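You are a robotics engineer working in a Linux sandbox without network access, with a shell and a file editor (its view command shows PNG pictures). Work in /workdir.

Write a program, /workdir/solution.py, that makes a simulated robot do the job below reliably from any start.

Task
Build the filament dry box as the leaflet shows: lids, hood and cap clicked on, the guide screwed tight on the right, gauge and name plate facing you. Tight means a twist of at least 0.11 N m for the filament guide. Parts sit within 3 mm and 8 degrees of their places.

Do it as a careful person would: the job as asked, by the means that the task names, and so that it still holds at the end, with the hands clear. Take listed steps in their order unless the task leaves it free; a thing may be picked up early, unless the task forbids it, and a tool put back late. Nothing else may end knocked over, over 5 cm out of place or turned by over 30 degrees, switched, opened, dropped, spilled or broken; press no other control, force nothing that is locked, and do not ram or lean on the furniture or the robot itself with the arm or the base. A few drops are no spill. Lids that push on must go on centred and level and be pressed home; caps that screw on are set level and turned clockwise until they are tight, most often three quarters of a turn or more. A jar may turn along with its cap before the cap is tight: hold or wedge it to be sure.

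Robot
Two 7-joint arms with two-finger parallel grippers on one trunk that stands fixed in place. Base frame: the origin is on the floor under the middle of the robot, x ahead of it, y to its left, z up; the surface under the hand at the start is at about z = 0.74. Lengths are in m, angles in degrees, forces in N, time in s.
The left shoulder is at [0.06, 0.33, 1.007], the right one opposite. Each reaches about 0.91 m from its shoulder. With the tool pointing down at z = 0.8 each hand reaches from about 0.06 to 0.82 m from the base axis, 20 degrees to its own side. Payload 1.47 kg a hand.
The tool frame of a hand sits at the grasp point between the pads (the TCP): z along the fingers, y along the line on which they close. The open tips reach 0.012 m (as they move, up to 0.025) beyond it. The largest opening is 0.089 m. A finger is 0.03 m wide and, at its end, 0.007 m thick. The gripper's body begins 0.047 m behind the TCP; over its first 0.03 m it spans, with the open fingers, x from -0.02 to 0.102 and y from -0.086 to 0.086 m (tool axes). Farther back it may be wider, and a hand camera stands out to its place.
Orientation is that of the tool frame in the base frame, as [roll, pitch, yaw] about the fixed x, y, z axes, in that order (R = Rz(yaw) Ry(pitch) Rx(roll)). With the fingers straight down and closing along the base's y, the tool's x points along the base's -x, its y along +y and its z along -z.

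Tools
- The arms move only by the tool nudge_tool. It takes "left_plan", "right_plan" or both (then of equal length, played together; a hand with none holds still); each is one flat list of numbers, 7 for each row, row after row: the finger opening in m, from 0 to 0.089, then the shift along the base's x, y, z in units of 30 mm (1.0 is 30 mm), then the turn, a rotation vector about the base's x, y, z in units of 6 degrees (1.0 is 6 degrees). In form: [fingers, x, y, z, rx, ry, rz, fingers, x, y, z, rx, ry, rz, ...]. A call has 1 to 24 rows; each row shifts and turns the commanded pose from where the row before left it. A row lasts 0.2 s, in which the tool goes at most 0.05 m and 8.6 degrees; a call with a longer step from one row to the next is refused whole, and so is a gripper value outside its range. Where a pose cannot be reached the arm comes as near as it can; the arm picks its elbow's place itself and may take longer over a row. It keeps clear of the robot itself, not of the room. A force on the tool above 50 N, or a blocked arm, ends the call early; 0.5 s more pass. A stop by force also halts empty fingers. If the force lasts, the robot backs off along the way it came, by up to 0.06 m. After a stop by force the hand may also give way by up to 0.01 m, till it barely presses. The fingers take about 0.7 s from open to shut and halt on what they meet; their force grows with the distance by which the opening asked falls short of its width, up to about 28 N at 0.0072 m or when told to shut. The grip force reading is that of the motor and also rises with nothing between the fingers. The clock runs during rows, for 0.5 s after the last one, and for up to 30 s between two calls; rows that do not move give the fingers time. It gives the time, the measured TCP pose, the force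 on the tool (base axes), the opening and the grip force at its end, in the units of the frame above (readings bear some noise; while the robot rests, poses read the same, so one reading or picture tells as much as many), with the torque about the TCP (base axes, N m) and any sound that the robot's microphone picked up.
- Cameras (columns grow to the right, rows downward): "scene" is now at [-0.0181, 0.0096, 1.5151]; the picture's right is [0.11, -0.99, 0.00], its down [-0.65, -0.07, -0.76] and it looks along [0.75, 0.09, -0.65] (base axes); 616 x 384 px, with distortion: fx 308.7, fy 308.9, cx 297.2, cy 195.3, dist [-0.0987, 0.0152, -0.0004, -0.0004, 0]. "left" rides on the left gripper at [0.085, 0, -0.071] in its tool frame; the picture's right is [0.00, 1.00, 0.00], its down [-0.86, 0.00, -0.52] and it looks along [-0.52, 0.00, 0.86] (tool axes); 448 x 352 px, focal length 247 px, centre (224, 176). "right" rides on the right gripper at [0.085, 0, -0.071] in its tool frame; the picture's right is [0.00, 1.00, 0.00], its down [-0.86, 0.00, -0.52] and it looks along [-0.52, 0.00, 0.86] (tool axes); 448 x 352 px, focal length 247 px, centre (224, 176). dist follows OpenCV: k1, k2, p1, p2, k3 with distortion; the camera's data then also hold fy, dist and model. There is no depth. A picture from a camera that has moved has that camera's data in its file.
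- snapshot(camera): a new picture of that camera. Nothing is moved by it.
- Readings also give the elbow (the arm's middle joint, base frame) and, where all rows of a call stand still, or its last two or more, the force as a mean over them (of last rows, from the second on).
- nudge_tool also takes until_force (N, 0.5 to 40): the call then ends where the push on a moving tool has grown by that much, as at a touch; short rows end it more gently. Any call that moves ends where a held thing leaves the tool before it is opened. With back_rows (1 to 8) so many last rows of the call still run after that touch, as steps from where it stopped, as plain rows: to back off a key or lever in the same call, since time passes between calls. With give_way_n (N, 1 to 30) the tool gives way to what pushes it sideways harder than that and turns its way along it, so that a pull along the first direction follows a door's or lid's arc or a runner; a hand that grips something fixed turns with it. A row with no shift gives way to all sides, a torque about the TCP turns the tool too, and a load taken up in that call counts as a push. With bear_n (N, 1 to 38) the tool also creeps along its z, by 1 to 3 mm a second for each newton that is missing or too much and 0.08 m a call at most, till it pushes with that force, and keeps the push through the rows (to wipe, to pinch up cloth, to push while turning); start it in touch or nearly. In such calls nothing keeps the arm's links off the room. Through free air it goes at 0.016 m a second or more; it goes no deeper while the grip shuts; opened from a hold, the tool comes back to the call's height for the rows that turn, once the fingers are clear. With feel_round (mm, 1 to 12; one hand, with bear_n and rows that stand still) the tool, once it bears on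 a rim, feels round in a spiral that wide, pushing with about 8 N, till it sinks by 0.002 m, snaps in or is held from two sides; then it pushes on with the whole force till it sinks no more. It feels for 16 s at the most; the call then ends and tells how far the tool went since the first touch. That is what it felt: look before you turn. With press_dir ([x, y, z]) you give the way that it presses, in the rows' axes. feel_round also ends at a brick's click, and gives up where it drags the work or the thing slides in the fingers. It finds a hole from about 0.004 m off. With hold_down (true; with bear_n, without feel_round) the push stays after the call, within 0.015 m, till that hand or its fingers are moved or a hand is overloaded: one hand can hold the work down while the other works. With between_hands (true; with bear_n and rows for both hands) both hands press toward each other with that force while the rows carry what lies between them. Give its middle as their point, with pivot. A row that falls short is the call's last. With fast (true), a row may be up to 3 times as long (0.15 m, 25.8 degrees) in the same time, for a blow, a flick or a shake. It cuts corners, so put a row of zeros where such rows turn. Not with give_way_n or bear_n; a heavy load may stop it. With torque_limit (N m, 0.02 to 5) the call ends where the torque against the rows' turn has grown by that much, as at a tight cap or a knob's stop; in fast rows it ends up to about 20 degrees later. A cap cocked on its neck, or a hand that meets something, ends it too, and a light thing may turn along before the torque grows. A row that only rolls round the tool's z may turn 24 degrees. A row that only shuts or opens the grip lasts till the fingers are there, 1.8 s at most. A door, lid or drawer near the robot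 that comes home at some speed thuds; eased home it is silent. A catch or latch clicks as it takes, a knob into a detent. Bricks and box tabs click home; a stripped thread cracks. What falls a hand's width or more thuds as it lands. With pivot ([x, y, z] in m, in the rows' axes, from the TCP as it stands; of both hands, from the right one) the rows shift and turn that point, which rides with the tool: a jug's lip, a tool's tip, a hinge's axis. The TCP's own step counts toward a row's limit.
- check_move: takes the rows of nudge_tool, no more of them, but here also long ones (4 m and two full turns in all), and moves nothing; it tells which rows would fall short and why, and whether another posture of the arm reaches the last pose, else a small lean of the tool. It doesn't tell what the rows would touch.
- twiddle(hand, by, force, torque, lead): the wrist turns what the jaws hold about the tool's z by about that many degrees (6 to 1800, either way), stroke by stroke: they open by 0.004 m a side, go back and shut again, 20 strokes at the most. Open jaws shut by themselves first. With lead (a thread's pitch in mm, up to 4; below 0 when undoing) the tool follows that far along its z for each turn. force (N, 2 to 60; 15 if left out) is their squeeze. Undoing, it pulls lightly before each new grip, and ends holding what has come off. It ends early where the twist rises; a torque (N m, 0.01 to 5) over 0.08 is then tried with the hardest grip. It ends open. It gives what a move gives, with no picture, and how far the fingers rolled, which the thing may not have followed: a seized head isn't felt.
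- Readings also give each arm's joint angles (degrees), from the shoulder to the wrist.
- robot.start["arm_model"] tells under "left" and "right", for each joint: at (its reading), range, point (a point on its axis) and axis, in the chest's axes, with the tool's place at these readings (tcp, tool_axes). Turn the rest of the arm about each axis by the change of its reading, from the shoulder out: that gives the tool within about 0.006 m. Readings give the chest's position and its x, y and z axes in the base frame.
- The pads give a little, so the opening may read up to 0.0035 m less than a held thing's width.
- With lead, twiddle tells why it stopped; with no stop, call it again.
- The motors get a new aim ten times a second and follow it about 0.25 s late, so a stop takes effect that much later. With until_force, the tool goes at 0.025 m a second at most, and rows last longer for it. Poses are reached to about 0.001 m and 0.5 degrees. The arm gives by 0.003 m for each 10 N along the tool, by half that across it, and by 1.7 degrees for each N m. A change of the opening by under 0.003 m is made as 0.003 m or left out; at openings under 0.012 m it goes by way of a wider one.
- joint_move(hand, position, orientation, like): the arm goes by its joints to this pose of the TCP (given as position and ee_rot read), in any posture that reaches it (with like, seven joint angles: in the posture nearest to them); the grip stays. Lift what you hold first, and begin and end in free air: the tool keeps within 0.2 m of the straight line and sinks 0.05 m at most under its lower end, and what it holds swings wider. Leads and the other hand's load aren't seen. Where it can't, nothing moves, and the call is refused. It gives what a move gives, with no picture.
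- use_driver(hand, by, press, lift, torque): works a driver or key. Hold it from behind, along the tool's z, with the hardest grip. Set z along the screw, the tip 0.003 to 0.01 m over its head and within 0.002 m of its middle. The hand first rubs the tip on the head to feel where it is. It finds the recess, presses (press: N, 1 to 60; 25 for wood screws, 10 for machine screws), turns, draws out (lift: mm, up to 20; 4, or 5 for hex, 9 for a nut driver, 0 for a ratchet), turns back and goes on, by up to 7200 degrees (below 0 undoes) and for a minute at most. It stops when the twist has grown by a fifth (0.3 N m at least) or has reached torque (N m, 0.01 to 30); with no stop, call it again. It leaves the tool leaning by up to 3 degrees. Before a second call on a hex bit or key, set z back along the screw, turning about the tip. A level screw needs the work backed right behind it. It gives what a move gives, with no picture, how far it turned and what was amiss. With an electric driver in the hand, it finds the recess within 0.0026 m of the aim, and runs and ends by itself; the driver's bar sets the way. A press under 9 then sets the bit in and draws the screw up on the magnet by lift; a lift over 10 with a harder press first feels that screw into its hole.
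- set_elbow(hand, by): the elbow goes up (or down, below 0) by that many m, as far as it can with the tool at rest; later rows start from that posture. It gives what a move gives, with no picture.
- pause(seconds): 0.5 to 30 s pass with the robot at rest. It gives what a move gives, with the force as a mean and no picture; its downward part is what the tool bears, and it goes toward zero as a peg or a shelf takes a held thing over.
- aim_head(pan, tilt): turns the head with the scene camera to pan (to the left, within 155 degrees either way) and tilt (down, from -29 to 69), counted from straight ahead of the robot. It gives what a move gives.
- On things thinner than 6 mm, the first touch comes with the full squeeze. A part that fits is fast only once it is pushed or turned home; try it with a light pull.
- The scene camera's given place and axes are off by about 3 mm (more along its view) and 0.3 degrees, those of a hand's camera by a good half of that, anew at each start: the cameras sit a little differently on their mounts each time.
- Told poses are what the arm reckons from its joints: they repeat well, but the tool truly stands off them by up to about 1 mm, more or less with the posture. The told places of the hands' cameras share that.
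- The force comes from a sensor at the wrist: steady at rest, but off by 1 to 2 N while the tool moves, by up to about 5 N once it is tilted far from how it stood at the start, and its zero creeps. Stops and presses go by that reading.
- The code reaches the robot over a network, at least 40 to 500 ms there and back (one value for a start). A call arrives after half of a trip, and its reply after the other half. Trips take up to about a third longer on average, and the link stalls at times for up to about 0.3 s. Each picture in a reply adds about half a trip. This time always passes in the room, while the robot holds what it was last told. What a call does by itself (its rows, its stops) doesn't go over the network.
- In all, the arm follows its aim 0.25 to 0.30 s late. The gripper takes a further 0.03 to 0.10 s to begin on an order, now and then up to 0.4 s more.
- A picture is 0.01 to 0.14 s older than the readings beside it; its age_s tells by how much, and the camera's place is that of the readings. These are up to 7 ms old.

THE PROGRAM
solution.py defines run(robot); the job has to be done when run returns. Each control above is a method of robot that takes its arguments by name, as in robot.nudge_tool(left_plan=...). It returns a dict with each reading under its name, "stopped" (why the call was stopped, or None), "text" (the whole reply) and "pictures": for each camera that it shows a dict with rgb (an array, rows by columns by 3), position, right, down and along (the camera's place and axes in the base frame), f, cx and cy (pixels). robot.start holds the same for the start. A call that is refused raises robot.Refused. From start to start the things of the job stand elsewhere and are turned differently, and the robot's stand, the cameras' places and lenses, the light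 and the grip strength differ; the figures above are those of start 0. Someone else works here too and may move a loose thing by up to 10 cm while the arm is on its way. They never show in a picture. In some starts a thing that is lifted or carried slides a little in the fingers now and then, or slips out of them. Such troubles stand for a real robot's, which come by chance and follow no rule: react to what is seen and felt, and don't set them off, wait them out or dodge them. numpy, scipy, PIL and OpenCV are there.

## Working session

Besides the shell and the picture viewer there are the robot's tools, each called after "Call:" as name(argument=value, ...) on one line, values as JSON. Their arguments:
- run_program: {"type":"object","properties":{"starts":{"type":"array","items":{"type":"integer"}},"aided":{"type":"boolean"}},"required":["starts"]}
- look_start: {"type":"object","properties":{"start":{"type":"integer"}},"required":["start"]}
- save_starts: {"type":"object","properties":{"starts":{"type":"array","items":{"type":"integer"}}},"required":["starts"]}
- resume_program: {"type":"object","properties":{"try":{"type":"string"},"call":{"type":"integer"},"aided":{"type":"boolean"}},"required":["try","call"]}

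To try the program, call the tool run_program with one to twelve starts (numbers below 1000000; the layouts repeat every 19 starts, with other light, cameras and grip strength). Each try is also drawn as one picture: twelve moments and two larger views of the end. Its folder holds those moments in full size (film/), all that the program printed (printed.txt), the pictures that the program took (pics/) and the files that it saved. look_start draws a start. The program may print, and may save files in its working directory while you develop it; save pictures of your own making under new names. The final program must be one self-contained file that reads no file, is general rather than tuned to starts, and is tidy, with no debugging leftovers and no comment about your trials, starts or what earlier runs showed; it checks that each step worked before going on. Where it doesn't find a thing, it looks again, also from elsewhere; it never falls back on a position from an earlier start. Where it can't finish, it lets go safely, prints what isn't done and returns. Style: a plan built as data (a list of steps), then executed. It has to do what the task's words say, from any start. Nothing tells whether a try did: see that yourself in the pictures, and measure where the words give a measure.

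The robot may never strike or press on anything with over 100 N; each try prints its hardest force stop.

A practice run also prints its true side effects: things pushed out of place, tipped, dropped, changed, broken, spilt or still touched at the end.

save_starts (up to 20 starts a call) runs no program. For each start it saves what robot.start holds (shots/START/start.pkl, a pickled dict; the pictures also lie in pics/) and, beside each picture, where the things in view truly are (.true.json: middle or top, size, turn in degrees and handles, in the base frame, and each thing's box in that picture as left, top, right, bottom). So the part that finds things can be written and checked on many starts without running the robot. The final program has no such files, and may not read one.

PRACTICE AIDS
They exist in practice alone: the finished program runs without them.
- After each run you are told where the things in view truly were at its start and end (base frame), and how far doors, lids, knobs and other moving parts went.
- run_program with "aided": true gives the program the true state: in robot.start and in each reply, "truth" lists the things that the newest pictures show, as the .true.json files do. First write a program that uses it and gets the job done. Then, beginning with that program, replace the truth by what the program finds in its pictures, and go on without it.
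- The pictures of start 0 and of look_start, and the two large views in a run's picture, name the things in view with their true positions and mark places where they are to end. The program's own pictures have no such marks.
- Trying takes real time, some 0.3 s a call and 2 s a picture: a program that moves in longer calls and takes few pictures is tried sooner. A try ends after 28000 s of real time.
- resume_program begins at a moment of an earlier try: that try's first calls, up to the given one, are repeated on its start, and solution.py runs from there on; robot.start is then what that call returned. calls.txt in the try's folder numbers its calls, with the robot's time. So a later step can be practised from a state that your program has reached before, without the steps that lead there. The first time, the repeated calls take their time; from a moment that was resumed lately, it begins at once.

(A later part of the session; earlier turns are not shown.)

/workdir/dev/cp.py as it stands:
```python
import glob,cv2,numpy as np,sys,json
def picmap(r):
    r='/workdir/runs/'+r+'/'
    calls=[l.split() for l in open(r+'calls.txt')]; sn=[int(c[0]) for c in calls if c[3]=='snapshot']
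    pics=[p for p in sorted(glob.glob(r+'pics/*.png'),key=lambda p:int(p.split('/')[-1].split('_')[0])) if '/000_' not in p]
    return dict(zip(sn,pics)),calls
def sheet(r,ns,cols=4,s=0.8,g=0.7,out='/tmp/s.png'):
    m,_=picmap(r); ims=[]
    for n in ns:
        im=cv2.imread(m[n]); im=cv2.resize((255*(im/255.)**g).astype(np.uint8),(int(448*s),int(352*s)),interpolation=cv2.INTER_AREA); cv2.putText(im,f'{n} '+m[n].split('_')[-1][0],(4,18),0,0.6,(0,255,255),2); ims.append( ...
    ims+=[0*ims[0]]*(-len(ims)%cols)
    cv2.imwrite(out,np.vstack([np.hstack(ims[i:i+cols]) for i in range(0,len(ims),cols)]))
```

```bash
cd /workdir; cat src/j_job.py
```

```text
# ---------------------------------------------------------------- getting about and looking

INVENTORY = {FOOT: 1, SPOOL: 1, ROLLER: 2, RACK: 1, JAR: 0, POT: 3, HOOD: 1, LID: 3, GUIDE: 1, CAP: 1, PLATE: 1, GAUGE: 1}
LOOKOUTS = ((0.58, 0.52), (0.76, 0.42), (0.76, 0.15), (0.50, 0.31), (0.53, 0.08))


class Bench:
    """What stands on the table, and the hands that go about over it and look at it."""

    def __init__(self, robot):
        self.robot, self.planner = robot, Planner(robot.start)
        state = dict(robot.start)
        self.arms = {hand: Arm(robot, hand, state, self.planner.arms[hand].shoulder) for hand in HANDS}
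        self.things, self.holders, self.ground = [], [], None
        self.surveys, self.lids_lost = 0, 0

    @property
    def foot(self):
        return self.things[0]

    @property
    def base(self):
        """The part by which the box is best seen: the foot, until the hood is on."""
        return [thing for thing in self.things if thing.seat is not None and thing.kind in (FOOT, HOOD)][-1]

    def bodies(self, *but):
        clutter = [(self.ground, frame())] if self.ground else []
        return self.holders + clutter + [thing.body for thing in self.things if thing not in but]

    def overhead(self, hand, tool, q, gap):
        """A pose above `tool`, clear of all that stands on the table, and the posture there."""
        top = max([apply(thing.T, thing.kind.shape.corners)[:, 2].max() for thing in self.things] + [TABLE + 0.13])
        rise = max(0.0, top + 0.11 - tool[2, 3])
        inward = unit((self.planner.arms[hand].shoulder - tool[:3, 3]) * [1, 1, 0])
        ways = itertools.product(np.arange(0, 0.3, 0.03), (0, 0.5, 1))
        for pull, righting in sorted(ways, key=lambda way: way[0] + 0.1 * way[1]):
            high = frame(inward * pull + Z * rise) @ about(tool[:3, 3], swing(tool[:3, 2], -Z), righting) @ tool
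            path = [between(tool, high, share) for share in np.linspace(0.125, 1, 8)]
            found = self.planner.track(hand, q, path, self.bodies())
            if found is not None and not any(hand_hits(T, gap, self.bodies()) for T in path):
                return high, found
        raise Trouble(f"no free way up for the {hand} hand")

    def rise(self, arm):
        high, _ = self.overhead(arm.hand, arm.pose, arm.q, arm.gap)
        if distance(high, arm.pose) > 0.005:
            arm.follow([high], 0.04, rest=0)

    def park(self, arm):
        pose = shift(0.38, 0.5 * self.planner.arms[arm.hand].side, 1.07) @ tool_axes(0, 10)
        if distance(arm.pose, pose) > 0.02:
            self.rise(arm)
            arm.jump(pose, self.planner.postures(arm.hand, pose[None])[0][0])

    def travel(self, hand, tool, q, opening):
        """Takes an empty hand to a pose, with the other one out of the way."""
        arm = self.arms[hand]
        for other in self.arms.values():
            if other is not arm:
                self.park(other)
        q = self.planner.arms[hand].solve(tool[None], q[None])[0][0]
        path = [between(arm.pose, tool, share) for share in np.linspace(0.1, 1, 10)]
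        found = self.planner.track(hand, arm.q, path, self.bodies()) if distance(arm.pose, tool) < 0.3 else None
        if (found is None or np.abs(found - q).max() > 30
                or any(hand_hits(T, gap, self.bodies(), 0.015) for T in path for gap in (arm.gap, opening))):
            high, q = self.overhead(hand, tool, q, opening)
            self.rise(arm)
            try:
                arm.jump(high, q)
            except Trouble:
                self.park(arm)
                arm.jump(high, q)
        arm.opening = opening
        arm.follow([tool], 0.035, rest=3)
        return arm

    def study(self, point, sights=(-Z,), hands=HANDS, spans=(0.17, 0.22)):
        """Takes a hand to where its camera looks at a point along about one of the lines of sight."""
        turns = [tool_axes(*angles) for angles in itertools.product(range(-150, 151, 15), range(-24, 91, 12))]
        tools, misses = [], []
        for R, span, pitch in itertools.product(turns, spans, (10, 0, 22)):
            aim = R @ MOUNT @ turn(X, pitch) @ shift(z=span)
            miss = min(angle_between(aim[:3, 2], sight) for sight in sights)
            if miss < 25:
                tools.append(frame(point - aim[:3, 3]) @ R)
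                misses.append(miss / 15 + 5 * span + abs(pitch - 10) / 40)
        options = [(cost + miss + distance(self.arms[hand].pose, tool), hand, tool, q) for hand in hands if tools
                   for tool, miss, q, cost in zip(tools, misses, *self.planner.postures(hand, np.array(tools)))]
        for cost, hand, tool, q in sorted(options, key=lambda option: option[0]):
            eye = (tool @ MOUNT)[:3, 3]
            near = [point + 0.035 * unit(eye - point)]
            if np.isfinite(cost) and not (
                    hand_hits(tool, OPEN, self.bodies(), 0.015) or self.planner.arm_hits(hand, q, self.bodies())
                    or any(shape.hides(T, eye, near, 0.005)[0] for shape, T in self.bodies())):
                return self.travel(hand, tool, q, OPEN)
        raise NoWay("no hand can get a look there")

    def survey(self):
        """Looks over the whole table, each time from somewhat different places."""
        aside, sights = (0.0, 0.04, -0.03)[self.surveys % 3], []
        self.surveys += 1
        for hand, arm in self.arms.items():
            tools = np.array([shift(x + abs(aside) - 0.036, (y + aside) * self.planner.arms[hand].side, 1.04)
                              @ tool_axes(0, 31) for x, y in LOOKOUTS])
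            views = [self.travel(hand, tool, q, OPEN).look()
                     for tool, q, cost in zip(tools, *self.planner.postures(hand, tools)) if np.isfinite(cost)]
            views = arm.calibrate(views) if arm.table is None else views
            sights += [Patches(view, arm.table) for view in views]
        self.park(arm)
        scene = View(self.robot.snapshot(camera="scene")["pictures"]["scene"])
        self.take_stock(sights + [Patches(scene, table_colour([scene]))])
        if any(self.missing(kind) for kind in INVENTORY) and self.surveys < 3:
            raise Trouble("not all parts are to be seen")

    def missing(self, kind):
        """How many things of a kind are yet to be found. A pot knocked out of the box may still have its lid on."""
        if kind is JAR:
            return min(self.missing(POT), self.lids_lost)
        return INVENTORY[kind] - sum(kind in thing.kind.parts for thing in self.things)

    def take_stock(self, sights):
        """Finds the box and all loose parts.

        What turns up in a new place may lie anyhow; what is out of sight is taken to be where it was last seen.
        """
        known, self.ground = self.things, Ground(sights)
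        self.things = [thing for thing in known if thing.seat is not None]
        if known:
            self.check_box(sights, [thing for thing in known if thing.kind is LID and thing.seat is None])
            self.things += [thing for thing in known if thing.kind is RACK]
        for sight, holder in itertools.product(sights, self.holders + [t.body for t in self.things if t.kind is RACK]):
            sight.claim(*holder)
        for kind in INVENTORY:
            if self.things:
                self.ground.shut_out_furniture(sights)
            count = self.missing(kind)
            earlier = [thing for thing in known if thing.kind is kind and thing.sure and thing not in self.things]
            search = Search(sights, kind, self.ground, self.bodies(), bool(known and kind.grasps))
            found = [next((old for old in earlier if np.hypot(*(old.centre - new.centre)[:2]) < 0.007), new)
                     for new in [Thing(kind, T, sure=not known) for T in search.best(count)]]
            self.things += (found + [thing for thing in earlier if thing not in found])[:count]
            if not self.things:
                raise Trouble("the foot is nowhere to be seen")
        self.foot.seat = (0, 0, 0)
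        self.holders = self.holders if known else [(SPOOL_HOLDER, thing.T) for thing in self.things if thing.kind is SPOOL]
        self.ground.add_clutter(sights, [thing.body for thing in self.things] + self.holders)

    def check_box(self, sights, loose_lids):
        """Follows the box if it has been shifted, and gives up parts that are neither seen nor covered in their seats."""
        base, near = self.base, nearest_sights(sights, self.base.centre)
        built = Shape([solid.placed(inverse(base.T) @ thing.T)
                       for thing in self.things for solid in thing.kind.shape.coloured])
        tries = [climb(near, built, shift(x, y) @ base.T, [X, Y], [Z]) for x in (0, -0.06, 0.06) for y in (0, -0.06, 0.06)]
        self.move_box(base, max(tries, key=lambda found: found[0])[1])
        self.move_box(base, Fitter([sight.view for sight in near[:2]], base.kind.shape, base.T,
                                   [slide(X, 0.014), slide(Y, 0.014), swivel(Z, 8)], others=self.bodies(base)).best().T)
        for thing in sorted(self.things, key=lambda thing: -thing.centre[2]):
            covered = any(other.kind.shape.hides(other.T, thing.centre + Z, [thing.centre], 0)[0]
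                          for other in self.things + loose_lids if other.centre[2] > thing.centre[2])
            fixed = thing is self.foot or (thing.fast and thing.kind is not LID)
            if fixed or covered or likeness(nearest_sights(sights, thing.centre), *thing.body) > 0.2 - 0.1 * thing.fast:
                for sight in sights:
                    sight.claim(*thing.body)
            else:
                self.things.remove(thing)
                thing.sure = False
                self.lids_lost += thing.kind is LID and thing.pressed

    def move_box(self, part, T):
        """Takes all that is built in along, as one part of it comes to lie at T."""
        move = T @ np.linalg.inv(part.T)
        for thing in self.things:
            if thing.seat is not None:
                thing.T = move @ thing.T

    def sight(self, thing, arm, view):
        """A view sorted into colours, in which all other things have claimed their pixels."""
        sight = Patches(view, arm.table)
        for other in self.things:
            if other is not thing:
                sight.claim(*other.body)
        return sight

    def locate(self, thing, arm, view, reach=0.012):
        """The pose of a thing in a close view; it may lie `reach` aside. On a large one the camera's own error shows."""
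        wide = [slide(X, reach), slide(Y, reach)] + [swivel(Z, 700 * reach)] * (not thing.kind.stands_round(thing.T))
        slack = [slide(Z, 0.002), swivel(X, 0.7), swivel(Y, 0.7)] * thing.kind.large
        fit = Fitter([view], thing.kind.shape, thing.T, wide, slack, self.bodies(thing)).best()
        if thing.kind in (FOOT, HOOD):
            found = fit.score > 0.38
        else:
            found = fit.score > 0.2 and likeness([self.sight(thing, arm, view)], thing.kind.shape, fit.T) > 0.2
        if fit.share < 0.1 or not found:
            thing.sure = False
            raise Trouble(f"the {thing.kind.name} is not where it was")
        return fit.plain

    def locate_box(self, arm, view):
        """Follows the box by its base or, once that is screwed on, by the guide."""
        part = next((thing for thing in self.things if thing.kind is GUIDE and thing.fast), self.base)
        self.move_box(part, self.locate(part, arm, view, 0.005))

    def locate_held(self, thing, arm, view, grip):
        """The frame of a held thing in the tool's. It is taken to have slid only if that fits clearly better."""
        tool, shape, sight = arm.pose, thing.kind.shape, self.sight(thing, arm, view)
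        x, y, z = tool[:3, :3].T
        rocking = [swivel(x, 1), swivel(z, 1)]
        still = Fitter([view], shape, tool @ grip, [slide(axis, 0.0012) for axis in (x, y, z)], rocking + [swivel(y, 1)])
        slid = Fitter([view], shape, tool @ grip, [slide(x, 0.007), slide(z, 0.007), swivel(y, 10)],
                      rocking + [slide(y, 0.0008)])
        fits = [(odds * fit.score * likeness([sight], shape, fit.T), fit.T)
                for odds, fit in ((1.25, still.best()), (1, slid.best()))]
        thing.T = max(fits, key=lambda fit: fit[0])[1]
        return inverse(tool) @ thing.T

    def examine(self, thing):
        """Looks closely at a small part that has been upset, from several sides, to learn how it lies.

        The ends of a lid or the cap look much alike, so it also counts which way round they were last found.
        """
        sights = []
        for way in (-Z, Y - Z, X - Z, -Y - Z):
            with contextlib.suppress(NoWay):
                arm = self.study(thing.centre, [way])
                sights.append(self.sight(thing, arm, arm.look()))
        T = next(Search(sights, thing.kind, self.ground, self.bodies(thing), True).best(1), None) if sights else None
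        if T is None:
            raise Trouble(f"the {thing.kind.name} is not to be made out")
        if thing.kind in (LID, CAP):
            T = max(T, thing.kind.end_for_end(T), key=lambda way: (
                thing.upset * round(way[:3, 2] @ thing.T[:3, 2]) + (thing.kind is CAP) * hollowness(sights, way)))
        thing.T, thing.sure, thing.upset, thing.faced = T, True, True, thing.kind not in MARKED

    def read_face(self, thing, sides=(-1, 1)):
        """Looks at a broad face of the gauge or the plate, whose front has marks on its upper half."""
        shape, normal = thing.kind.shape, thing.T[:3, 0]
        arm = self.study(thing.centre, [-side * normal - 0.8 * Z for side in sides if side * normal[2] > -0.6])
        view = arm.look()
        thing.T = self.locate(thing, arm, view, 0.008)
        side, ticks = np.sign((view.eye - thing.centre) @ normal), np.linspace(-1, 1, 40)
        half = shape.high - shape.middle - [0, 0.002, 0.002]
        face = apply(thing.T, shape.middle + half * [(side, side * y, -z) for z in ticks for y in ticks])
        shades = view.colours(view.project(face).reshape(40, 40, 2)).mean(axis=2)
        marks = (shades < 0.8 * ndimage.grey_closing(shades, (9, 9))) & view.shows(face, self.bodies(thing)).reshape(40, 40)
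        thing.faced = marks.mean() > 0.03
        if thing.faced:
            quarters = np.argmax([np.rot90(marks, k)[4:22].sum() for k in range(4)])
            thing.T = thing.T @ about(shape.middle, side * X, -90 * quarters)
        if thing.faced != (side < 0):
            thing.T = thing.T @ turn(Z, 180)


# ---------------------------------------------------------------- handling

class Job(Bench):
    """The actions of the plan."""

    def seated(self, step):
        return next((thing for thing in self.things if thing.seat == step.seat and thing.kind is step.kind), None)

    def seat_of(self, step):
        """Where a part comes to rest in its seat, before it is made fast."""
        return self.foot.T @ mm(*step.seat) @ mm(z=step.kind.proud)

    def fits(self, thing, T, room=0.015):
< truncated lines 268-335 >
...ts seat from the camera, so the hand steps aside with it to look.
        """
        kind, grasp = thing.kind, transfer.pick.hold.grasp
        path = self.planner.carry(arm.hand, arm.q, arm.pose, transfer.place.hold.tool, kind, grip,
                                  grasp.width, self.bodies(thing))
        if path is None:
            raise Trouble(f"no free way for the {kind.name}")
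        arm.follow(path, 0.025, rest=3)
        for _ in range(4):
            hover = arm.pose
            if step and kind is CAP:
                arm.follow([frame(-0.025 * unit(hover[:3, 0] * [1, 1, 0])) @ hover], 0.015, rest=3)
            if not arm.holds(grasp.width):
                raise Trouble(f"the {kind.name} slipped out")
            view = arm.look()
            grip = self.locate_held(thing, arm, view, grip)
            if step and not kind.large:
                self.locate_box(arm, view)
            goal = nearest_alike(kind, self.seat_of(step) if step else transfer.goal, thing.T)
            above = shift(z=thing.T[2, 3] - goal[2, 3]) @ goal
            arm.settle(above @ inverse(grip))
            if distance(above, hover @ grip) < 0.004 and np.linalg.norm(twist_between(above, thing.T)) < 3:
                left = arm.lower((arm.pose @ grip)[2, 3] - goal[2, 3], wiggle=bool(step))
                if left < 0.003 if step else -0.0032 < left < 0.008:
                    thing.T = shift(z=goal[2, 3] - (arm.pose @ grip)[2, 3]) @ arm.pose @ grip
                    return
                arm.follow([shift(z=0.012) @ arm.pose], 0.006)
        raise Misfit(f"the {kind.name} does not go into its place")

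    def deliver(self, thing, arm, transfer, grip, step):
        """Puts a thing down as planned or, failing that, back where it was.

        An upset lid or cap that does not fit is taken to have been held the wrong way up.
        """
        back = Transfer(transfer.place, transfer.pick, thing.T)
        try:
            self.put(thing, arm, transfer, grip, step)
        except Trouble as trouble:
            if arm.holds(transfer.pick.hold.grasp.width):
                self.put(thing, arm, back, grip, None)
                self.let_go(arm, back.place)
                if isinstance(trouble, Misfit) and step and thing.upset and thing.kind in (LID, CAP):
                    thing.T, thing.sure = thing.kind.end_for_end(thing.T), True
            raise

    def let_go(self, arm, access):
        arm.fingers(access.opening)
        arm.follow([frame(access.way * HOVER) @ arm.pose], 0.015)

    def move(self, thing, goal, step=None):
        """Takes a thing one leg of its way to the goal, the step's seat if one is given. Gives the arm once there."""
        arm, transfer = self.approach(thing, goal)
        grip, up = self.grip(thing, arm, transfer.pick), thing.T[2, :3]
        if any(transfer.pick.hold.grasp is haul for haul in thing.kind.hauls):
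            arm.follow([between(thing.T, transfer.goal, share) @ inverse(grip) for share in np.linspace(0.1, 1, 10)], 0.012)
            thing.T = frame(Z * (thing.T - arm.pose @ grip)[2, 3]) @ arm.pose @ grip
        else:
            self.deliver(thing, arm, transfer, grip, step if transfer.goal is goal else None)
        self.let_go(arm, transfer.place)
        thing.T, thing.sure = thing.kind.levelled(thing.T), angle_between(up, thing.T[2, :3]) < 30
        return arm if transfer.goal is goal else None

    def bring(self, thing, step):
        """Brings a part to the step's seat, by way of other places if need be."""
        for _ in range(7):
            if not (thing.sure or thing.kind.large):
                self.examine(thing)
            if not thing.faced:
                self.read_face(thing)
            arm = self.move(thing, self.seat_of(step), step)
            if arm:
                return self.confirm(thing, arm, step)
        raise Trouble(f"the {thing.kind.name} does not get to its place")

    def put_aside(self, thing, keep_from):
        """Moves a loose part to a free place well away from a pose. False if there is no way to one."""
        for T in itertools.chain(*self.spots(thing, thing.kind.rests[:1], 0.06)):
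            if distance(T, keep_from) > 0.18 and self.planner.route(thing.kind, thing.T, T, self.bodies(thing)):
                self.move(thing, T)
                return True
        return False

    def clear_way(self, thing, goal):
        """Puts aside a loose part that keeps the hands from another."""
        others = [other for other in self.things if other.seat is None and other.kind.grasps and other is not thing]
        if not any(self.plan(thing, goal, self.bodies(thing, other)) and self.put_aside(other, thing.T)
                   for other in sorted(others, key=lambda other: distance(other.T, thing.T))[:3]):
            raise Trouble(f"no way to bring the {thing.kind.name} to its place")

    def uncover(self):
        """Puts aside the large parts that have been upset, as they may hide small ones."""
        for thing in self.things:
            if thing.kind in (SPOOL, HOOD) and thing.seat is None and not thing.sure:
                thing.sure = self.put_aside(thing, thing.T)

    def place(self, step):
        """Seats the nearest loose part of the kind that there is a way for, or else makes way for one."""
        loose = [thing for thing in self.things if step.kind in thing.kind.parts and thing.seat is None]
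        if not loose:
            self.uncover()
            raise Trouble(f"no {step.kind.name} is to be seen")
        loose.sort(key=lambda thing: (thing.sure, distance(thing.T, self.seat_of(step))))
        for thing in loose:
            with contextlib.suppress(NoWay):
                return self.bring(thing, step)
        return self.clear_way(loose[0], self.seat_of(step))

    def confirm(self, thing, arm, step):
        """Makes sure that a part sits in its seat, the right way round."""
        view = arm.look()
        if thing.kind is not HOOD:
            self.locate_box(arm, view)
        thing.T = nearest_alike(thing.kind, self.seat_of(step), thing.T)
        thing.T, thing.sure = self.locate(thing, arm, view, 0.004), False
        if distance(thing.T, self.seat_of(step)) > 0.004:
            raise Trouble(f"the {thing.kind.name} does not sit right")
        if not thing.faced:
            self.read_face(thing, sides=[-1])
        thing.sure = True
        if thing.kind not in MARKED or np.linalg.norm(twist_between(thing.T, self.seat_of(step))) < 20:
            thing.seat = step.seat
        if thing.kind is JAR:
            self.tell_apart(thing)

    def tell_apart(self, jar):
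        """Takes a pot that is back in its seat with its lid on for those two parts again."""
        lid = Thing(LID, jar.T @ mm(z=LID_HEIGHT - jar.seat[2]), True)
        lid.seat, lid.pressed, lid.fast = (*jar.seat[:2], LID_HEIGHT), True, True
        jar.kind, self.lids_lost = POT, self.lids_lost - 1
        self.things.append(lid)

    def reach(self, thing, grasps, price=lambda hold: 0.0):
        """Brings a hand over a thing that is to stay where it is, and looks at it from there."""
        holds = sum(self.planner.holds(Kind(thing.kind.name, thing.kind.shape), [thing.T @ S for S in ROUND], grasps), [])
        holds.sort(key=lambda hold: hold.cost + np.abs(hold.q - self.arms[hold.hand].q).max() / 100)
        found = (self.planner.access(hold, thing.body, self.bodies(thing), PLACE_MARGINS) for hold in holds)
        found = list(itertools.islice(filter(None, found), 12))
        if not found:
            raise Trouble(f"no hand gets at the {thing.kind.name}")
        hold, opening, way = min(found, key=lambda access: price(access.hold))
        arm, before = self.travel(hold.hand, frame(way * HOVER) @ hold.tool, hold.q, 0.045), thing.centre
        thing.T = self.locate(thing, arm, arm.look(), 0.004)
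        return arm, Access(hold._replace(tool=frame(thing.centre - before) @ hold.tool), opening, way)

    def height(self, thing):
        """How far a part is taken to stand proud of its seat."""
        return thing.T[2, 3] - apply(self.foot.T, np.divide(thing.seat, 1000))[2]

    def sink(self, thing, depth):
        """Takes a part to have gone deeper into its seat, as far as that goes."""
        thing.T = shift(z=-min(depth, self.height(thing))) @ thing.T

    def made_fast(self, thing):
        """A part that is fast sits right in its seat, so its place also tells that of the box."""
        seen, thing.T = thing.T, nearest_alike(thing.kind, self.foot.T @ mm(*thing.seat), thing.T)
        self.move_box(thing, shift(*(seen - thing.T)[:2, 3]) @ thing.T)
        thing.fast = True

    def doubt(self, kind):
        """Has the parts of a kind pressed home once more."""
        for thing in self.things:
            thing.fast &= thing.kind is not kind

    def click(self, step):
        """Presses a part home with the shut finger tips. One that is silent twice under the full force is home already.

        The push on the cap slants toward the middle of the box, so that it does not pry the hood off.
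        If the hood turns out to be home after a pop, it is the cap that has let go.
        """
        thing = self.seated(step)
        arm, (hold, _, way) = self.reach(thing, presses(thing.kind.shape.high[2] * 1000))
        arm.fingers(0.0)
        arm.follow([frame(way * HOVER) @ hold.tool, frame(way * 0.004) @ hold.tool], 0.012)
        arm.settle(hold.tool)
        snaps, inward = arm.snaps, unit((self.foot.T[:3, 3] - thing.centre) * [1, 1, 0])
        firm = arm.press(0.016, 42, inward * (0.34 if thing.kind is CAP else 0.0))
        arm.follow([frame(way * HOVER) @ arm.pose], 0.02)
        snapped = arm.snaps > snaps
        home, thing.pressed = snapped or (firm and thing.pressed), firm or snapped
        if not home:
            raise Trouble(f"the {thing.kind.name} did not click")
        print(f"the {thing.kind.name} {'clicked' if snapped else 'is home already'}")
        if thing.kind is HOOD and not snapped:
            self.doubt(CAP)
        self.made_fast(thing)

    def sweep(self, thing, hold):
        """The angles, from counter-clockwise to clockwise, to which an open hand can swing round a thing."""
        angles, bodies = [0], self.bodies(thing)
        for sense in (1, -1):
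            q = hold.q
            for angle in sense * np.arange(8, 49, 8):
                tool = about(thing.centre, Z, angle) @ hold.tool
                q = self.planner.track(hold.hand, q, [tool], bodies, AT_EASE)
                if q is None or hand_hits(tool, hold.grasp.width + 0.02, bodies):
                    break
                angles.append(angle)
        return max(angles), min(angles)

    def screw(self, step):
        """Turns a part clockwise, stroke by stroke, until it is tight. One that jams in its first turn is eased back."""
        thing = self.seated(step)
        arm, access = self.reach(thing, thing.kind.grasps, lambda hold: hold.cost - np.ptp(self.sweep(thing, hold)) / 30)
        hold, width = access.hold, access.hold.grasp.width
        first, last = self.sweep(thing, hold)
        stroke, offset = first - last, frame(-thing.centre) @ hold.tool
        arm.opening = width + 0.02
        arm.follow([frame(access.way * HOVER) @ hold.tool, hold.tool], 0.008)
        for _ in range(1800 // max(stroke, 30)):
            arm.swing(thing.centre, last - twist_between(offset, arm.pose)[2])
            zero = arm.swing_back(thing.centre, stroke)
            thing.T = self.locate(thing, arm, arm.look(), 0.003)
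            arm.settle(frame(thing.centre) @ turn(Z, first) @ offset)
            turned, twist = arm.tighten(thing.centre, stroke, width, zero)
            self.sink(thing, PITCH * turned / 360)
            if twist < 1.7 * TIGHT:
                continue
            if self.height(thing) < thing.kind.proud / 1000 - PITCH:
                print(f"the {thing.kind.name} is tight at {twist:.2f} N m")
                self.made_fast(thing)
                arm.follow([shift(z=0.04) @ arm.pose], 0.015)
                return self.locate_box(arm, arm.look())
            print(f"the {thing.kind.name} jams; easing it back")
            arm.swing(thing.centre, turned - stroke)
            arm.loosen(thing.centre, stroke, width)
            self.sink(thing, -PITCH * turned / 360)
        raise Trouble(f"the {thing.kind.name} does not get tight")

    def heed_pops(self):
        """A pop tells that a latch has let go: that of the hood, or of a lid while there is no hood."""
        for arm in self.arms.values():
            if arm.popped:
                print("a latch popped; pressing again")
                self.doubt(HOOD if self.base.kind is HOOD else LID)
            arm.popped = False

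    def back_off(self):
        """Frees the hands; what one of them still holds is set down first."""
        for arm in self.arms.values():
            if arm.reading("finger_force") > 8:
                if arm.gap > 0.005:
                    arm.follow([shift(z=TABLE - arm.pose[2, 3]) @ arm.pose], 0.005, until_force=3)
                arm.fingers(arm.gap + 0.01)
            if arm.pose[2, 3] < 1.0:
                ways = [[frame(way * d) @ arm.pose for d in np.linspace(0.01, HOVER, 6)] for way in (Z, -arm.pose[:3, 2])]
                arm.follow(min(ways, key=lambda way: sum(hand_hits(T, arm.gap, self.bodies()) for T in way))[-1:], 0.01)

    def left(self, plan):
        """The steps that are not done."""
        return [step for step in plan if not self.seated(step) or (step.action != "place" and not self.seated(step).fast)]

    def carry_out(self, plan):
        """Works through the plan and takes the hands away.

        After any trouble, pictures that cannot be worked out included, it looks over the table afresh.
        """
        tries, in_doubt = collections.Counter(), True
        while self.left(plan) and tries[self.left(plan)[0]] < PATIENCE:
            tries[self.left(plan)[0]] += 1
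            try:
                if in_doubt:
                    self.back_off()
                    self.survey()
                step = self.left(plan)[0]
                getattr(self, step.action)(step)
                self.planner.whim, in_doubt = 0.0, False
            except (Trouble, ValueError, IndexError, cv2.error) as trouble:
                print(f"{trouble}; looking again")
                self.planner.whim, in_doubt = self.planner.whim + 0.15, True
            self.heed_pops()
        with contextlib.suppress(Trouble):
            self.back_off()
            for arm in self.arms.values():
                self.park(arm)


def nearest_alike(kind, goal, T):
    """Of all poses in which a part lies as in `goal`, the one nearest to T."""
    if kind.axis is None:
        return goal
    now, wanted = T[:3, :3] @ kind.axis, goal[:3, :3] @ kind.axis
    if kind.axis is X and now @ wanted < 0:
        wanted = -wanted
    return frame(goal[:3, 3], (turn(swing(now, wanted), 1) @ T)[:3, :3])
```

```bash
cd /workdir; cat src/g_arm.py src/k_main.py; cat runs/048_start181/printed.txt
```

```text
# ---------------------------------------------------------------- the arms

STILL = (np.zeros(3), np.zeros(3))
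LIGHT_PUSH, STEADY_PUSH = 11.0, 28.0
TIGHT = 0.11
PITCH = 0.0015


class Arm:
    """One arm with its fingers and camera. Both arms share `state`, the robot's last readings."""

    def __init__(self, robot, hand, state, shoulder):
        self.robot, self.hand, self.state, self.shoulder = robot, hand, state, shoulder
        self.opening = OPEN
        self.mount, self.table = MOUNT, None
        self.snaps, self.popped = 0, False

    def reading(self, name):
        return np.array(self.state[f"{self.hand}_{name}"], float)

    @property
    def pose(self):
        return frame(self.reading("position"), Rotation.from_euler("xyz", self.reading("ee_rot"), degrees=True).as_matrix())

    @property
    def q(self):
        return self.reading("joint angles")

    @property
    def gap(self):
        return float(self.reading("finger_gap"))

    def call(self, control, **arguments):
        try:
            reply = getattr(self.robot, control)(**arguments)
        except self.robot.Refused as refusal:
            raise Trouble(f"the {self.hand} arm refused a move: {refusal}") from refusal
        self.state.update(reply)
        heard = str(reply.get("heard"))
        self.snaps += "snap" in heard or "click" in heard
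        self.popped |= "pop" in heard
        return reply["stopped"]

    def nudge(self, steps, **options):
        """Plays rows of (shift, turn). True if they ended at a touch that `options` ask for."""
        rows = [float(v) for move, spin in steps for v in (self.opening, *np.divide(move, 0.03), *np.divide(spin, 6))]
        stopped = self.call("nudge_tool", **{f"{self.hand}_plan": rows}, **options)
        if stopped and not (options and ("as much as was asked" in stopped or "blocked" in stopped)):
            raise Trouble(f"the {self.hand} arm was {stopped}")
        return bool(stopped)

    def follow(self, poses, stride=0.03, rest=2, **options):
        steps = []
        for A, B in zip([self.pose] + list(poses), poses):
            move, spin = B[:3, 3] - A[:3, 3], twist_between(A, B)
            count = int(max(np.linalg.norm(move) / stride, np.linalg.norm(spin) / 7)) + 1
            steps += [(move / count, spin / count)] * count
        steps += [STILL] * rest
        return any(self.nudge(steps[k:k + 24], **options) for k in range(0, len(steps), 24))

    def settle(self, pose):
        """Goes to a pose near by and works off what is left of the way."""
        for _ in range(2):
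            self.follow([pose], 0.015)
            if distance(self.pose, pose) < 0.0008:
                return
        if distance(self.pose, pose) > 0.003:
            raise Trouble(f"the {self.hand} arm falls short")

    def jump(self, pose, q):
        euler = Rotation.from_matrix(pose[:3, :3]).as_euler("xyz", degrees=True)
        stopped = self.call("joint_move", hand=self.hand, position=pose[:3, 3].tolist(),
                            orientation=euler.tolist(), like=np.round(q, 1).tolist())
        if stopped:
            raise Trouble(f"the {self.hand} arm was {stopped}")

    def fingers(self, opening):
        self.opening = float(np.clip(opening, 0, OPEN))
        self.nudge([STILL] * 2)

    def holds(self, width):
        return width - 0.005 < self.gap < width + 0.003 and self.reading("finger_force") > 8

    def look(self):
        view = View(self.robot.snapshot(camera=self.hand)["pictures"][self.hand])
        return view.moved(self.pose @ self.mount, [(finger_shape(self.gap), self.pose)])

    def calibrate(self, views):
        """Finds where the camera sits from the finger tips in its views, and gives those views corrected."""
        fit = Fitter([view.moved(MOUNT) for view in views], finger_outline(self.gap), frame(),
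                     [slide(axis, 0.005) for axis in MOUNT[:3, :3].T]).best()
        before, self.mount, self.table = self.mount, inverse(fit.T) @ MOUNT, table_colour(views)
        return [view.moved(view.T @ inverse(before) @ self.mount, view.blockers) for view in views]

    def load(self):
        """The force and torque on the tool at rest."""
        self.call("pause", seconds=0.5)
        return self.reading("force"), self.reading("torque")

    def lower(self, depth, wiggle):
        """Sets a held thing down by about `depth`, with a `wiggle` where it catches. Gives the way left."""
        zero, floor, force = self.load()[0], self.pose[2, 3] - depth, np.zeros(3)
        for radius in (0.0007, 0.0012, 0.0018, 0.0018) * wiggle + (None,):
            if force[2] < 1.5:
                self.follow([shift(z=floor - 0.004 - self.pose[2, 3]) @ self.pose], 0.003, until_force=2.5)
                force = self.load()[0] - zero
            if self.pose[2, 3] - floor < 0.0018 or radius is None:
                break
            ring = radius * np.array([(0, 0, 0)] + [Y, -X, -Y, X, Y, -X, -Y] + [(0, 0, 0)])
            sway = np.outer((0, 1, 1, -1, -1, 1, -1, 0, 0), Z)
            lean = 0.0003 * force * [1, 1, 0] - 0.001 * (3.5 - force[2]) * Z
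            self.nudge([(lean, 0 * Z), *zip(np.diff(ring, axis=0), np.diff(sway, axis=0))] + [STILL] * 3)
            force = self.reading("force") - zero
        return self.pose[2, 3] - floor

    def press(self, depth, limit, slant):
        """Goes down by `depth`, or until something snaps or it bears `limit` newtons. True if it bore that.

        For each newton beyond a light push it also pushes sideways by `slant`; it yields to other side forces.
        Under load the arm bends away from its shoulder; each step makes up for that.
        The last of the force comes in one stroke along the same course, as the arm does not keep up so hard a push.
        """
        zero, snaps, floor = self.load()[0], self.snaps, self.pose[2, 3] - depth
        if not self.follow([shift(z=-depth) @ self.pose], 0.003, until_force=3):
            return False
        aim, course, blocked = self.pose[:3, 3], np.zeros(3), False
        brace, force = 0.25 * unit((self.shoulder - aim) * [1, 1, 0]), self.load()[0] - zero
        while self.pose[2, 3] > floor and self.snaps == snaps:
            if blocked or force[2] > STEADY_PUSH:
                move, blocked = 0.05 * unit(course), False
                if self.nudge([(move / 10, 0 * Z)] * 10, until_force=min(limit - force[2], 40)):
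                    return True
            else:
                beyond = max(0.0, force[2] - LIGHT_PUSH)
                way = brace * (force[2] > 2) + slant * (beyond > 0) - Z
                move = 0.0004 * (force * [1, 1, 0] + beyond * slant) + 0.004 * way
                course, blocked = course + move, self.nudge([(move, 0 * Z)] + [STILL] * 3, until_force=15)
            aim, force = self.pose[:3, 3] if blocked else aim + move, self.reading("force") - zero
        self.nudge([((self.pose[:3, 3] - aim) / 3, 0 * Z)] * 3 + [STILL] * 2)
        return False

    def swing(self, centre, angle, aside=(0, 0, 0)):
        """Turns the hand about the vertical through `centre`."""
        count = int(abs(angle) / 5) + 1
        points = [apply(about(centre, Z, a), self.pose[:3, 3]) for a in np.linspace(0, angle, count + 1)]
        self.nudge([(move + np.divide(aside, count), Z * angle / count) for move in np.diff(points, axis=0)] + [STILL] * 3)

    def wrench(self, centre):
        """The force on the tool, followed by the torque about the vertical through `centre`."""
        force = self.reading("force")
        return np.r_[force, (self.reading("torque") + np.cross(self.pose[:3, 3] - centre, force))[2]]

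    def swing_back(self, centre, angle):
        """Turns the empty hand counter-clockwise and notes the sensor's zero, which wanders as a leaning tool swings.

        Gives that zero as a function of the angle by which the hand is turned clockwise again.
        """
        angles, zeros = np.linspace(0, angle, 5), [self.wrench(centre)]
        for step in np.diff(angles):
            self.swing(centre, step)
            zeros.insert(0, self.wrench(centre))
        return lambda turned: np.array([np.interp(turned, angles, zero) for zero in np.transpose(zeros)])

    def tighten(self, centre, angle, width, zero):
        """Grips a screw-on part, turns it clockwise by up to `angle`, yielding sideways, and lets go.

        Gives the angle turned and, if the part held against it, the twist that fell away as the fingers opened.
        """
        self.fingers(width - 0.012)
        if not self.holds(width):
            raise Trouble("the grip for screwing failed")
        turned, twists, stiff = 0.0, [0.0] * 4, False
        while turned < angle and not stiff:
            step = min(angle - turned, 9.0 if max(twists[-2:]) < TIGHT else 2.5)
            self.swing(centre, -step, 0.00012 * (self.wrench(centre) - zero(turned))[:3])
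            turned += step
            twists.append((self.wrench(centre) - zero(turned))[3])
            stiff = twists[-1] >= 2.7 * TIGHT or np.mean(twists[-4:]) >= 2 * TIGHT
        self.fingers(width + 0.02)
        if not stiff:
            return turned, 0.0
        self.load()
        return turned, max(twists[-4:]) - (self.wrench(centre) - zero(turned))[3]

    def loosen(self, centre, angle, width):
        """Grips a screw-on part, turns it counter-clockwise and lets go."""
        self.fingers(width - 0.012)
        self.swing(centre, angle)
        self.fingers(width + 0.02)


# ---------------------------------------------------------------- the plan

Step = collections.namedtuple("Step", "action kind seat")
PATIENCE = 7

PLAN = [
    *(Step("place", ROLLER, (0, y, 27)) for y in (34, -34)),
    *(Step("place", POT, (x, y, 10)) for x, y in RINGS),
    *(Step(action, LID, (x, y, LID_HEIGHT)) for x, y in RINGS for action in ("place", "click")),
    Step("place", GAUGE, (-26, -75, 10)),
    Step("place", PLATE, (-65.8, 0, 9.5)),
    Step("place", SPOOL, (0, 0, 87)),
    *(Step(action, HOOD, (0, 0, 10)) for action in ("place", "click")),
    *(Step(action, GUIDE, (0, -71.8, 162.3)) for action in ("place", "screw")),
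    *(Step(action, CAP, (0, -71.8, 183.9)) for action in ("place", "click")),
]


def run(robot):
    job = Job(robot)
    job.carry_out(PLAN)
    for step in job.left(PLAN):
        print(f"not done: {step.action} the {step.kind.name}")
the foot is not where it was; looking again
the roller does not go into its place; looking again
the foot is not where it was; looking again
the lid does not go into its place; looking again
the lid clicked
the lid clicked
the lid clicked
the foot is not where it was; looking again
the foot is not where it was; looking again
the spool does not go into its place; looking again
no spool is to be seen; looking again
no spool is to be seen; looking again
no spool is to be seen; looking again
no spool is to be seen; looking again
not done: place the spool
not done: place the hood
not done: click the hood
not done: place the guide
not done: screw the guide
not done: place the cap
not done: click the cap
```

```bash
cd /workdir; sed -n 264,340p src/j_job.py; python3 -c "
exec(open('/workdir/dev/cp.py').read())
sheet('048_start181',[683,687,690,694,704,706,718,729,731,737,743,755],4,0.9)
"; sed -n 680,780p runs/048_start181/calls.txt | cut -c1-150 | head -110
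```

```text
        """Where a part comes to rest in its seat, before it is made fast."""
        return self.foot.T @ mm(*step.seat) @ mm(z=step.kind.proud)

    def fits(self, thing, T, room=0.015):
        """Whether a thing has room in this pose, well away from the table's edge."""
        points = apply(T, thing.kind.points[::5])
        round_about = apply(T, thing.kind.shape.middle) + 0.06 * np.array([X, -X, Y, -Y])
        return self.ground.is_open(np.vstack([points, round_about])).all() and not crowded(points, room, self.bodies(thing))

    def spots(self, thing, rests, room, within=0.35):
        """For each free place on the table near a thing, nearest first, its poses there in these rests."""
        places = np.array(list(itertools.product(np.arange(0.45, 0.81, 0.05), np.arange(-0.55, 0.56, 0.05))))
        away = np.linalg.norm(places - thing.centre[:2], axis=1)
        ways = [turn(Z, yaw) @ rest
                for rest in rests for yaw in range(0, 360, 360 if thing.kind.stands_round(rest) else 30)]
        for place in places[np.argsort(away)[:(away < within).sum()]]:
            poses = [shift(*place) @ T for T in ways if self.fits(thing, shift(*place) @ T, room)]
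            if poses:
                yield poses

    def plan(self, thing, goal, bodies):
        """The next transfer: straight to the goal, by way of another place, a slide, or turning the part over."""
        kind = thing.kind
        route = functools.partial(self.planner.route, kind, thing.T, goal, bodies)
        transfer = route()
        if not transfer:
            spots = sum(self.spots(thing, kind.rests[:1], 0.015), [])
            transfer = route(spots)
        if not transfer and kind.hauls:
            transfer = self.planner.haul(kind, thing.T, goal, bodies, spots, lambda T: self.fits(thing, T))
        if not transfer and kind.spare:
            rests = kind.rests[:2] if kind.axis is not None else kind.rests + [T @ turn(Z, 180) for T in kind.rests[1:]]
            free = list(self.spots(thing, rests, 0.05, 0.65))
            for some in (free[:18:3], free[1::len(free) // 8 + 1]):
                transfer = transfer or route(sum(some, []), kind.spare)
        return transfer

    def approach(self, thing, goal):
        """Brings a hand over a thing for the next leg of its way to the goal."""
        seen_by = None
        for _ in range(5):
            transfer = self.plan(thing, goal, self.bodies(thing))
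            if not transfer:
                raise NoWay(f"no way to bring the {thing.kind.name} to its place")
            hold, opening, way = transfer.pick
            arm, hover = self.arms[hold.hand], frame(way * HOVER) @ hold.tool
            if seen_by is arm and distance(arm.pose, hover) < 0.03 and np.linalg.norm(twist_between(arm.pose, hover)) < 20:
                return arm, transfer
            if thing.kind.large and transfer.goal is goal and seen_by is not arm:
                self.locate_box(arm, self.study(self.foot.centre + 0.12 * Z, hands=[hold.hand]).look())
            seen_by = self.travel(hold.hand, hover, hold.q, opening)
            thing.T = self.locate(thing, arm, arm.look())
        raise Trouble(f"the {thing.kind.name} does not stay in one place")

    def grip(self, thing, arm, access):
        """Comes down on a thing, looks once more and shuts the fingers. Gives its frame in the tool's."""
        hold, arm.opening, way = access
        grip, before, thing.sure = inverse(hold.tool) @ thing.T, thing.centre, False
        arm.follow([frame(way * HOVER) @ hold.tool], 0.015, rest=3)
        if arm.follow([frame(way * 0.004) @ hold.tool], 0.005, until_force=5):
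            raise Trouble(f"the hand met something on its way to the {thing.kind.name}")
        thing.T = self.locate(thing, arm, arm.look(), 0.004)
        arm.settle(frame((thing.centre - before) * [1, 1, 0]) @ hold.tool)
        arm.fingers(hold.grasp.width - 0.012)
        if not arm.holds(hold.grasp.width):
            raise Trouble(f"the grip on the {thing.kind.name} failed")
        return grip

    def put(self, thing, arm, transfer, grip, step):
        """Carries a gripped thing to the end of the transfer, which is the step's seat if one is given.

        The cap would hide its seat from the camera, so the hand steps aside with it to look.
        """
        kind, grasp = thing.kind, transfer.pick.hold.grasp
        path = self.planner.carry(arm.hand, arm.q, arm.pose, transfer.place.hold.tool, kind, grip,
                                  grasp.width, self.bodies(thing))
        if path is None:
680 1529.5 s snapshot
681 1562.5 s joint_move
682 1565.0 s nudge_tool
683 1565.3 s snapshot
684 1567.1 s nudge_tool
685 1569.4 s joint_move
686 1571.8 s nudge_tool
687 1572.3 s snapshot
688 1576.3 s nudge_tool
689 1580.2 s nudge_tool
690 1580.6 s snapshot
691 1582.6 s nudge_tool
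692 1584.3 s nudge_tool
693 1589.1 s nudge_tool
694 1589.4 s snapshot
695 1591.4 s nudge_tool
696 1592.7 s pause
697 1595.1 s nudge_tool
698 1596.4 s pause
699 1599.8 s nudge_tool
700 1603.0 s nudge_tool
701 1606.3 s nudge_tool
702 1609.7 s nudge_tool
703 1611.7 s nudge_tool
704 1612.0 s snapshot
705 1614.1 s nudge_tool
706 1614.6 s snapshot
707 1616.7 s nudge_tool
708 1618.0 s pause
709 1620.2 s nudge_tool
710 1621.5 s pause
711 1624.8 s nudge_tool
712 1628.1 s nudge_tool
713 1631.5 s nudge_tool
714 1632.9 s nudge_tool
715 1634.3 s pause
716 1637.6 s nudge_tool
717 1639.5 s nudge_tool
718 1639.9 s snapshot
719 1641.9 s nudge_tool
720 1643.3 s pause
721 1645.3 s nudge_tool
722 1646.7 s pause
723 1650.0 s nudge_tool
724 1653.3 s nudge_tool
725 1656.5 s nudge_tool
726 1659.8 s nudge_tool
727 1661.8 s nudge_tool
728 1666.3 s nudge_tool
729 1666.6 s snapshot
730 1668.7 s nudge_tool
731 1669.0 s snapshot
732 1671.1 s nudge_tool
733 1672.5 s pause
734 1675.3 s nudge_tool
735 1676.7 s pause
736 1678.5 s nudge_tool
737 1678.9 s snapshot
738 1681.0 s nudge_tool
739 1682.3 s pause
740 1684.4 s nudge_tool
741 1685.8 s pause
742 1687.7 s nudge_tool
743 1688.0 s snapshot
744 1690.1 s nudge_tool
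745 1691.5 s pause
746 1693.6 s nudge_tool
747 1695.0 s pause
748 1696.9 s nudge_tool
749 1698.8 s nudge_tool
750 1700.3 s nudge_tool
751 1703.0 s nudge_tool
752 1704.8 s nudge_tool
753 1708.1 s joint_move
754 1710.6 s nudge_tool
755 1711.0 s snapshot
756 1713.9 s nudge_tool
757 1714.4 s snapshot
758 1717.7 s nudge_tool
759 1718.1 s snapshot
760 1720.6 s joint_move
761 1722.3 s nudge_tool
762 1722.6 s snapshot
763 1725.7 s nudge_tool
764 1726.0 s snapshot
765 1728.9 s joint_move
766 1731.8 s nudge_tool
767 1732.2 s snapshot
768 1735.1 s nudge_tool
769 1735.7 s snapshot
770 1739.0 s nudge_tool
771 1739.4 s snapshot
772 1742.1 s joint_move
773 1743.8 s nudge_tool
774 1744.2 s snapshot
775 1747.3 s nudge_tool
776 1747.7 s snapshot
777 1750.6 s joint_move
778 1751.0 s snapshot
779 1781.5 s nudge_tool
780 1781.9 s snapshot
```

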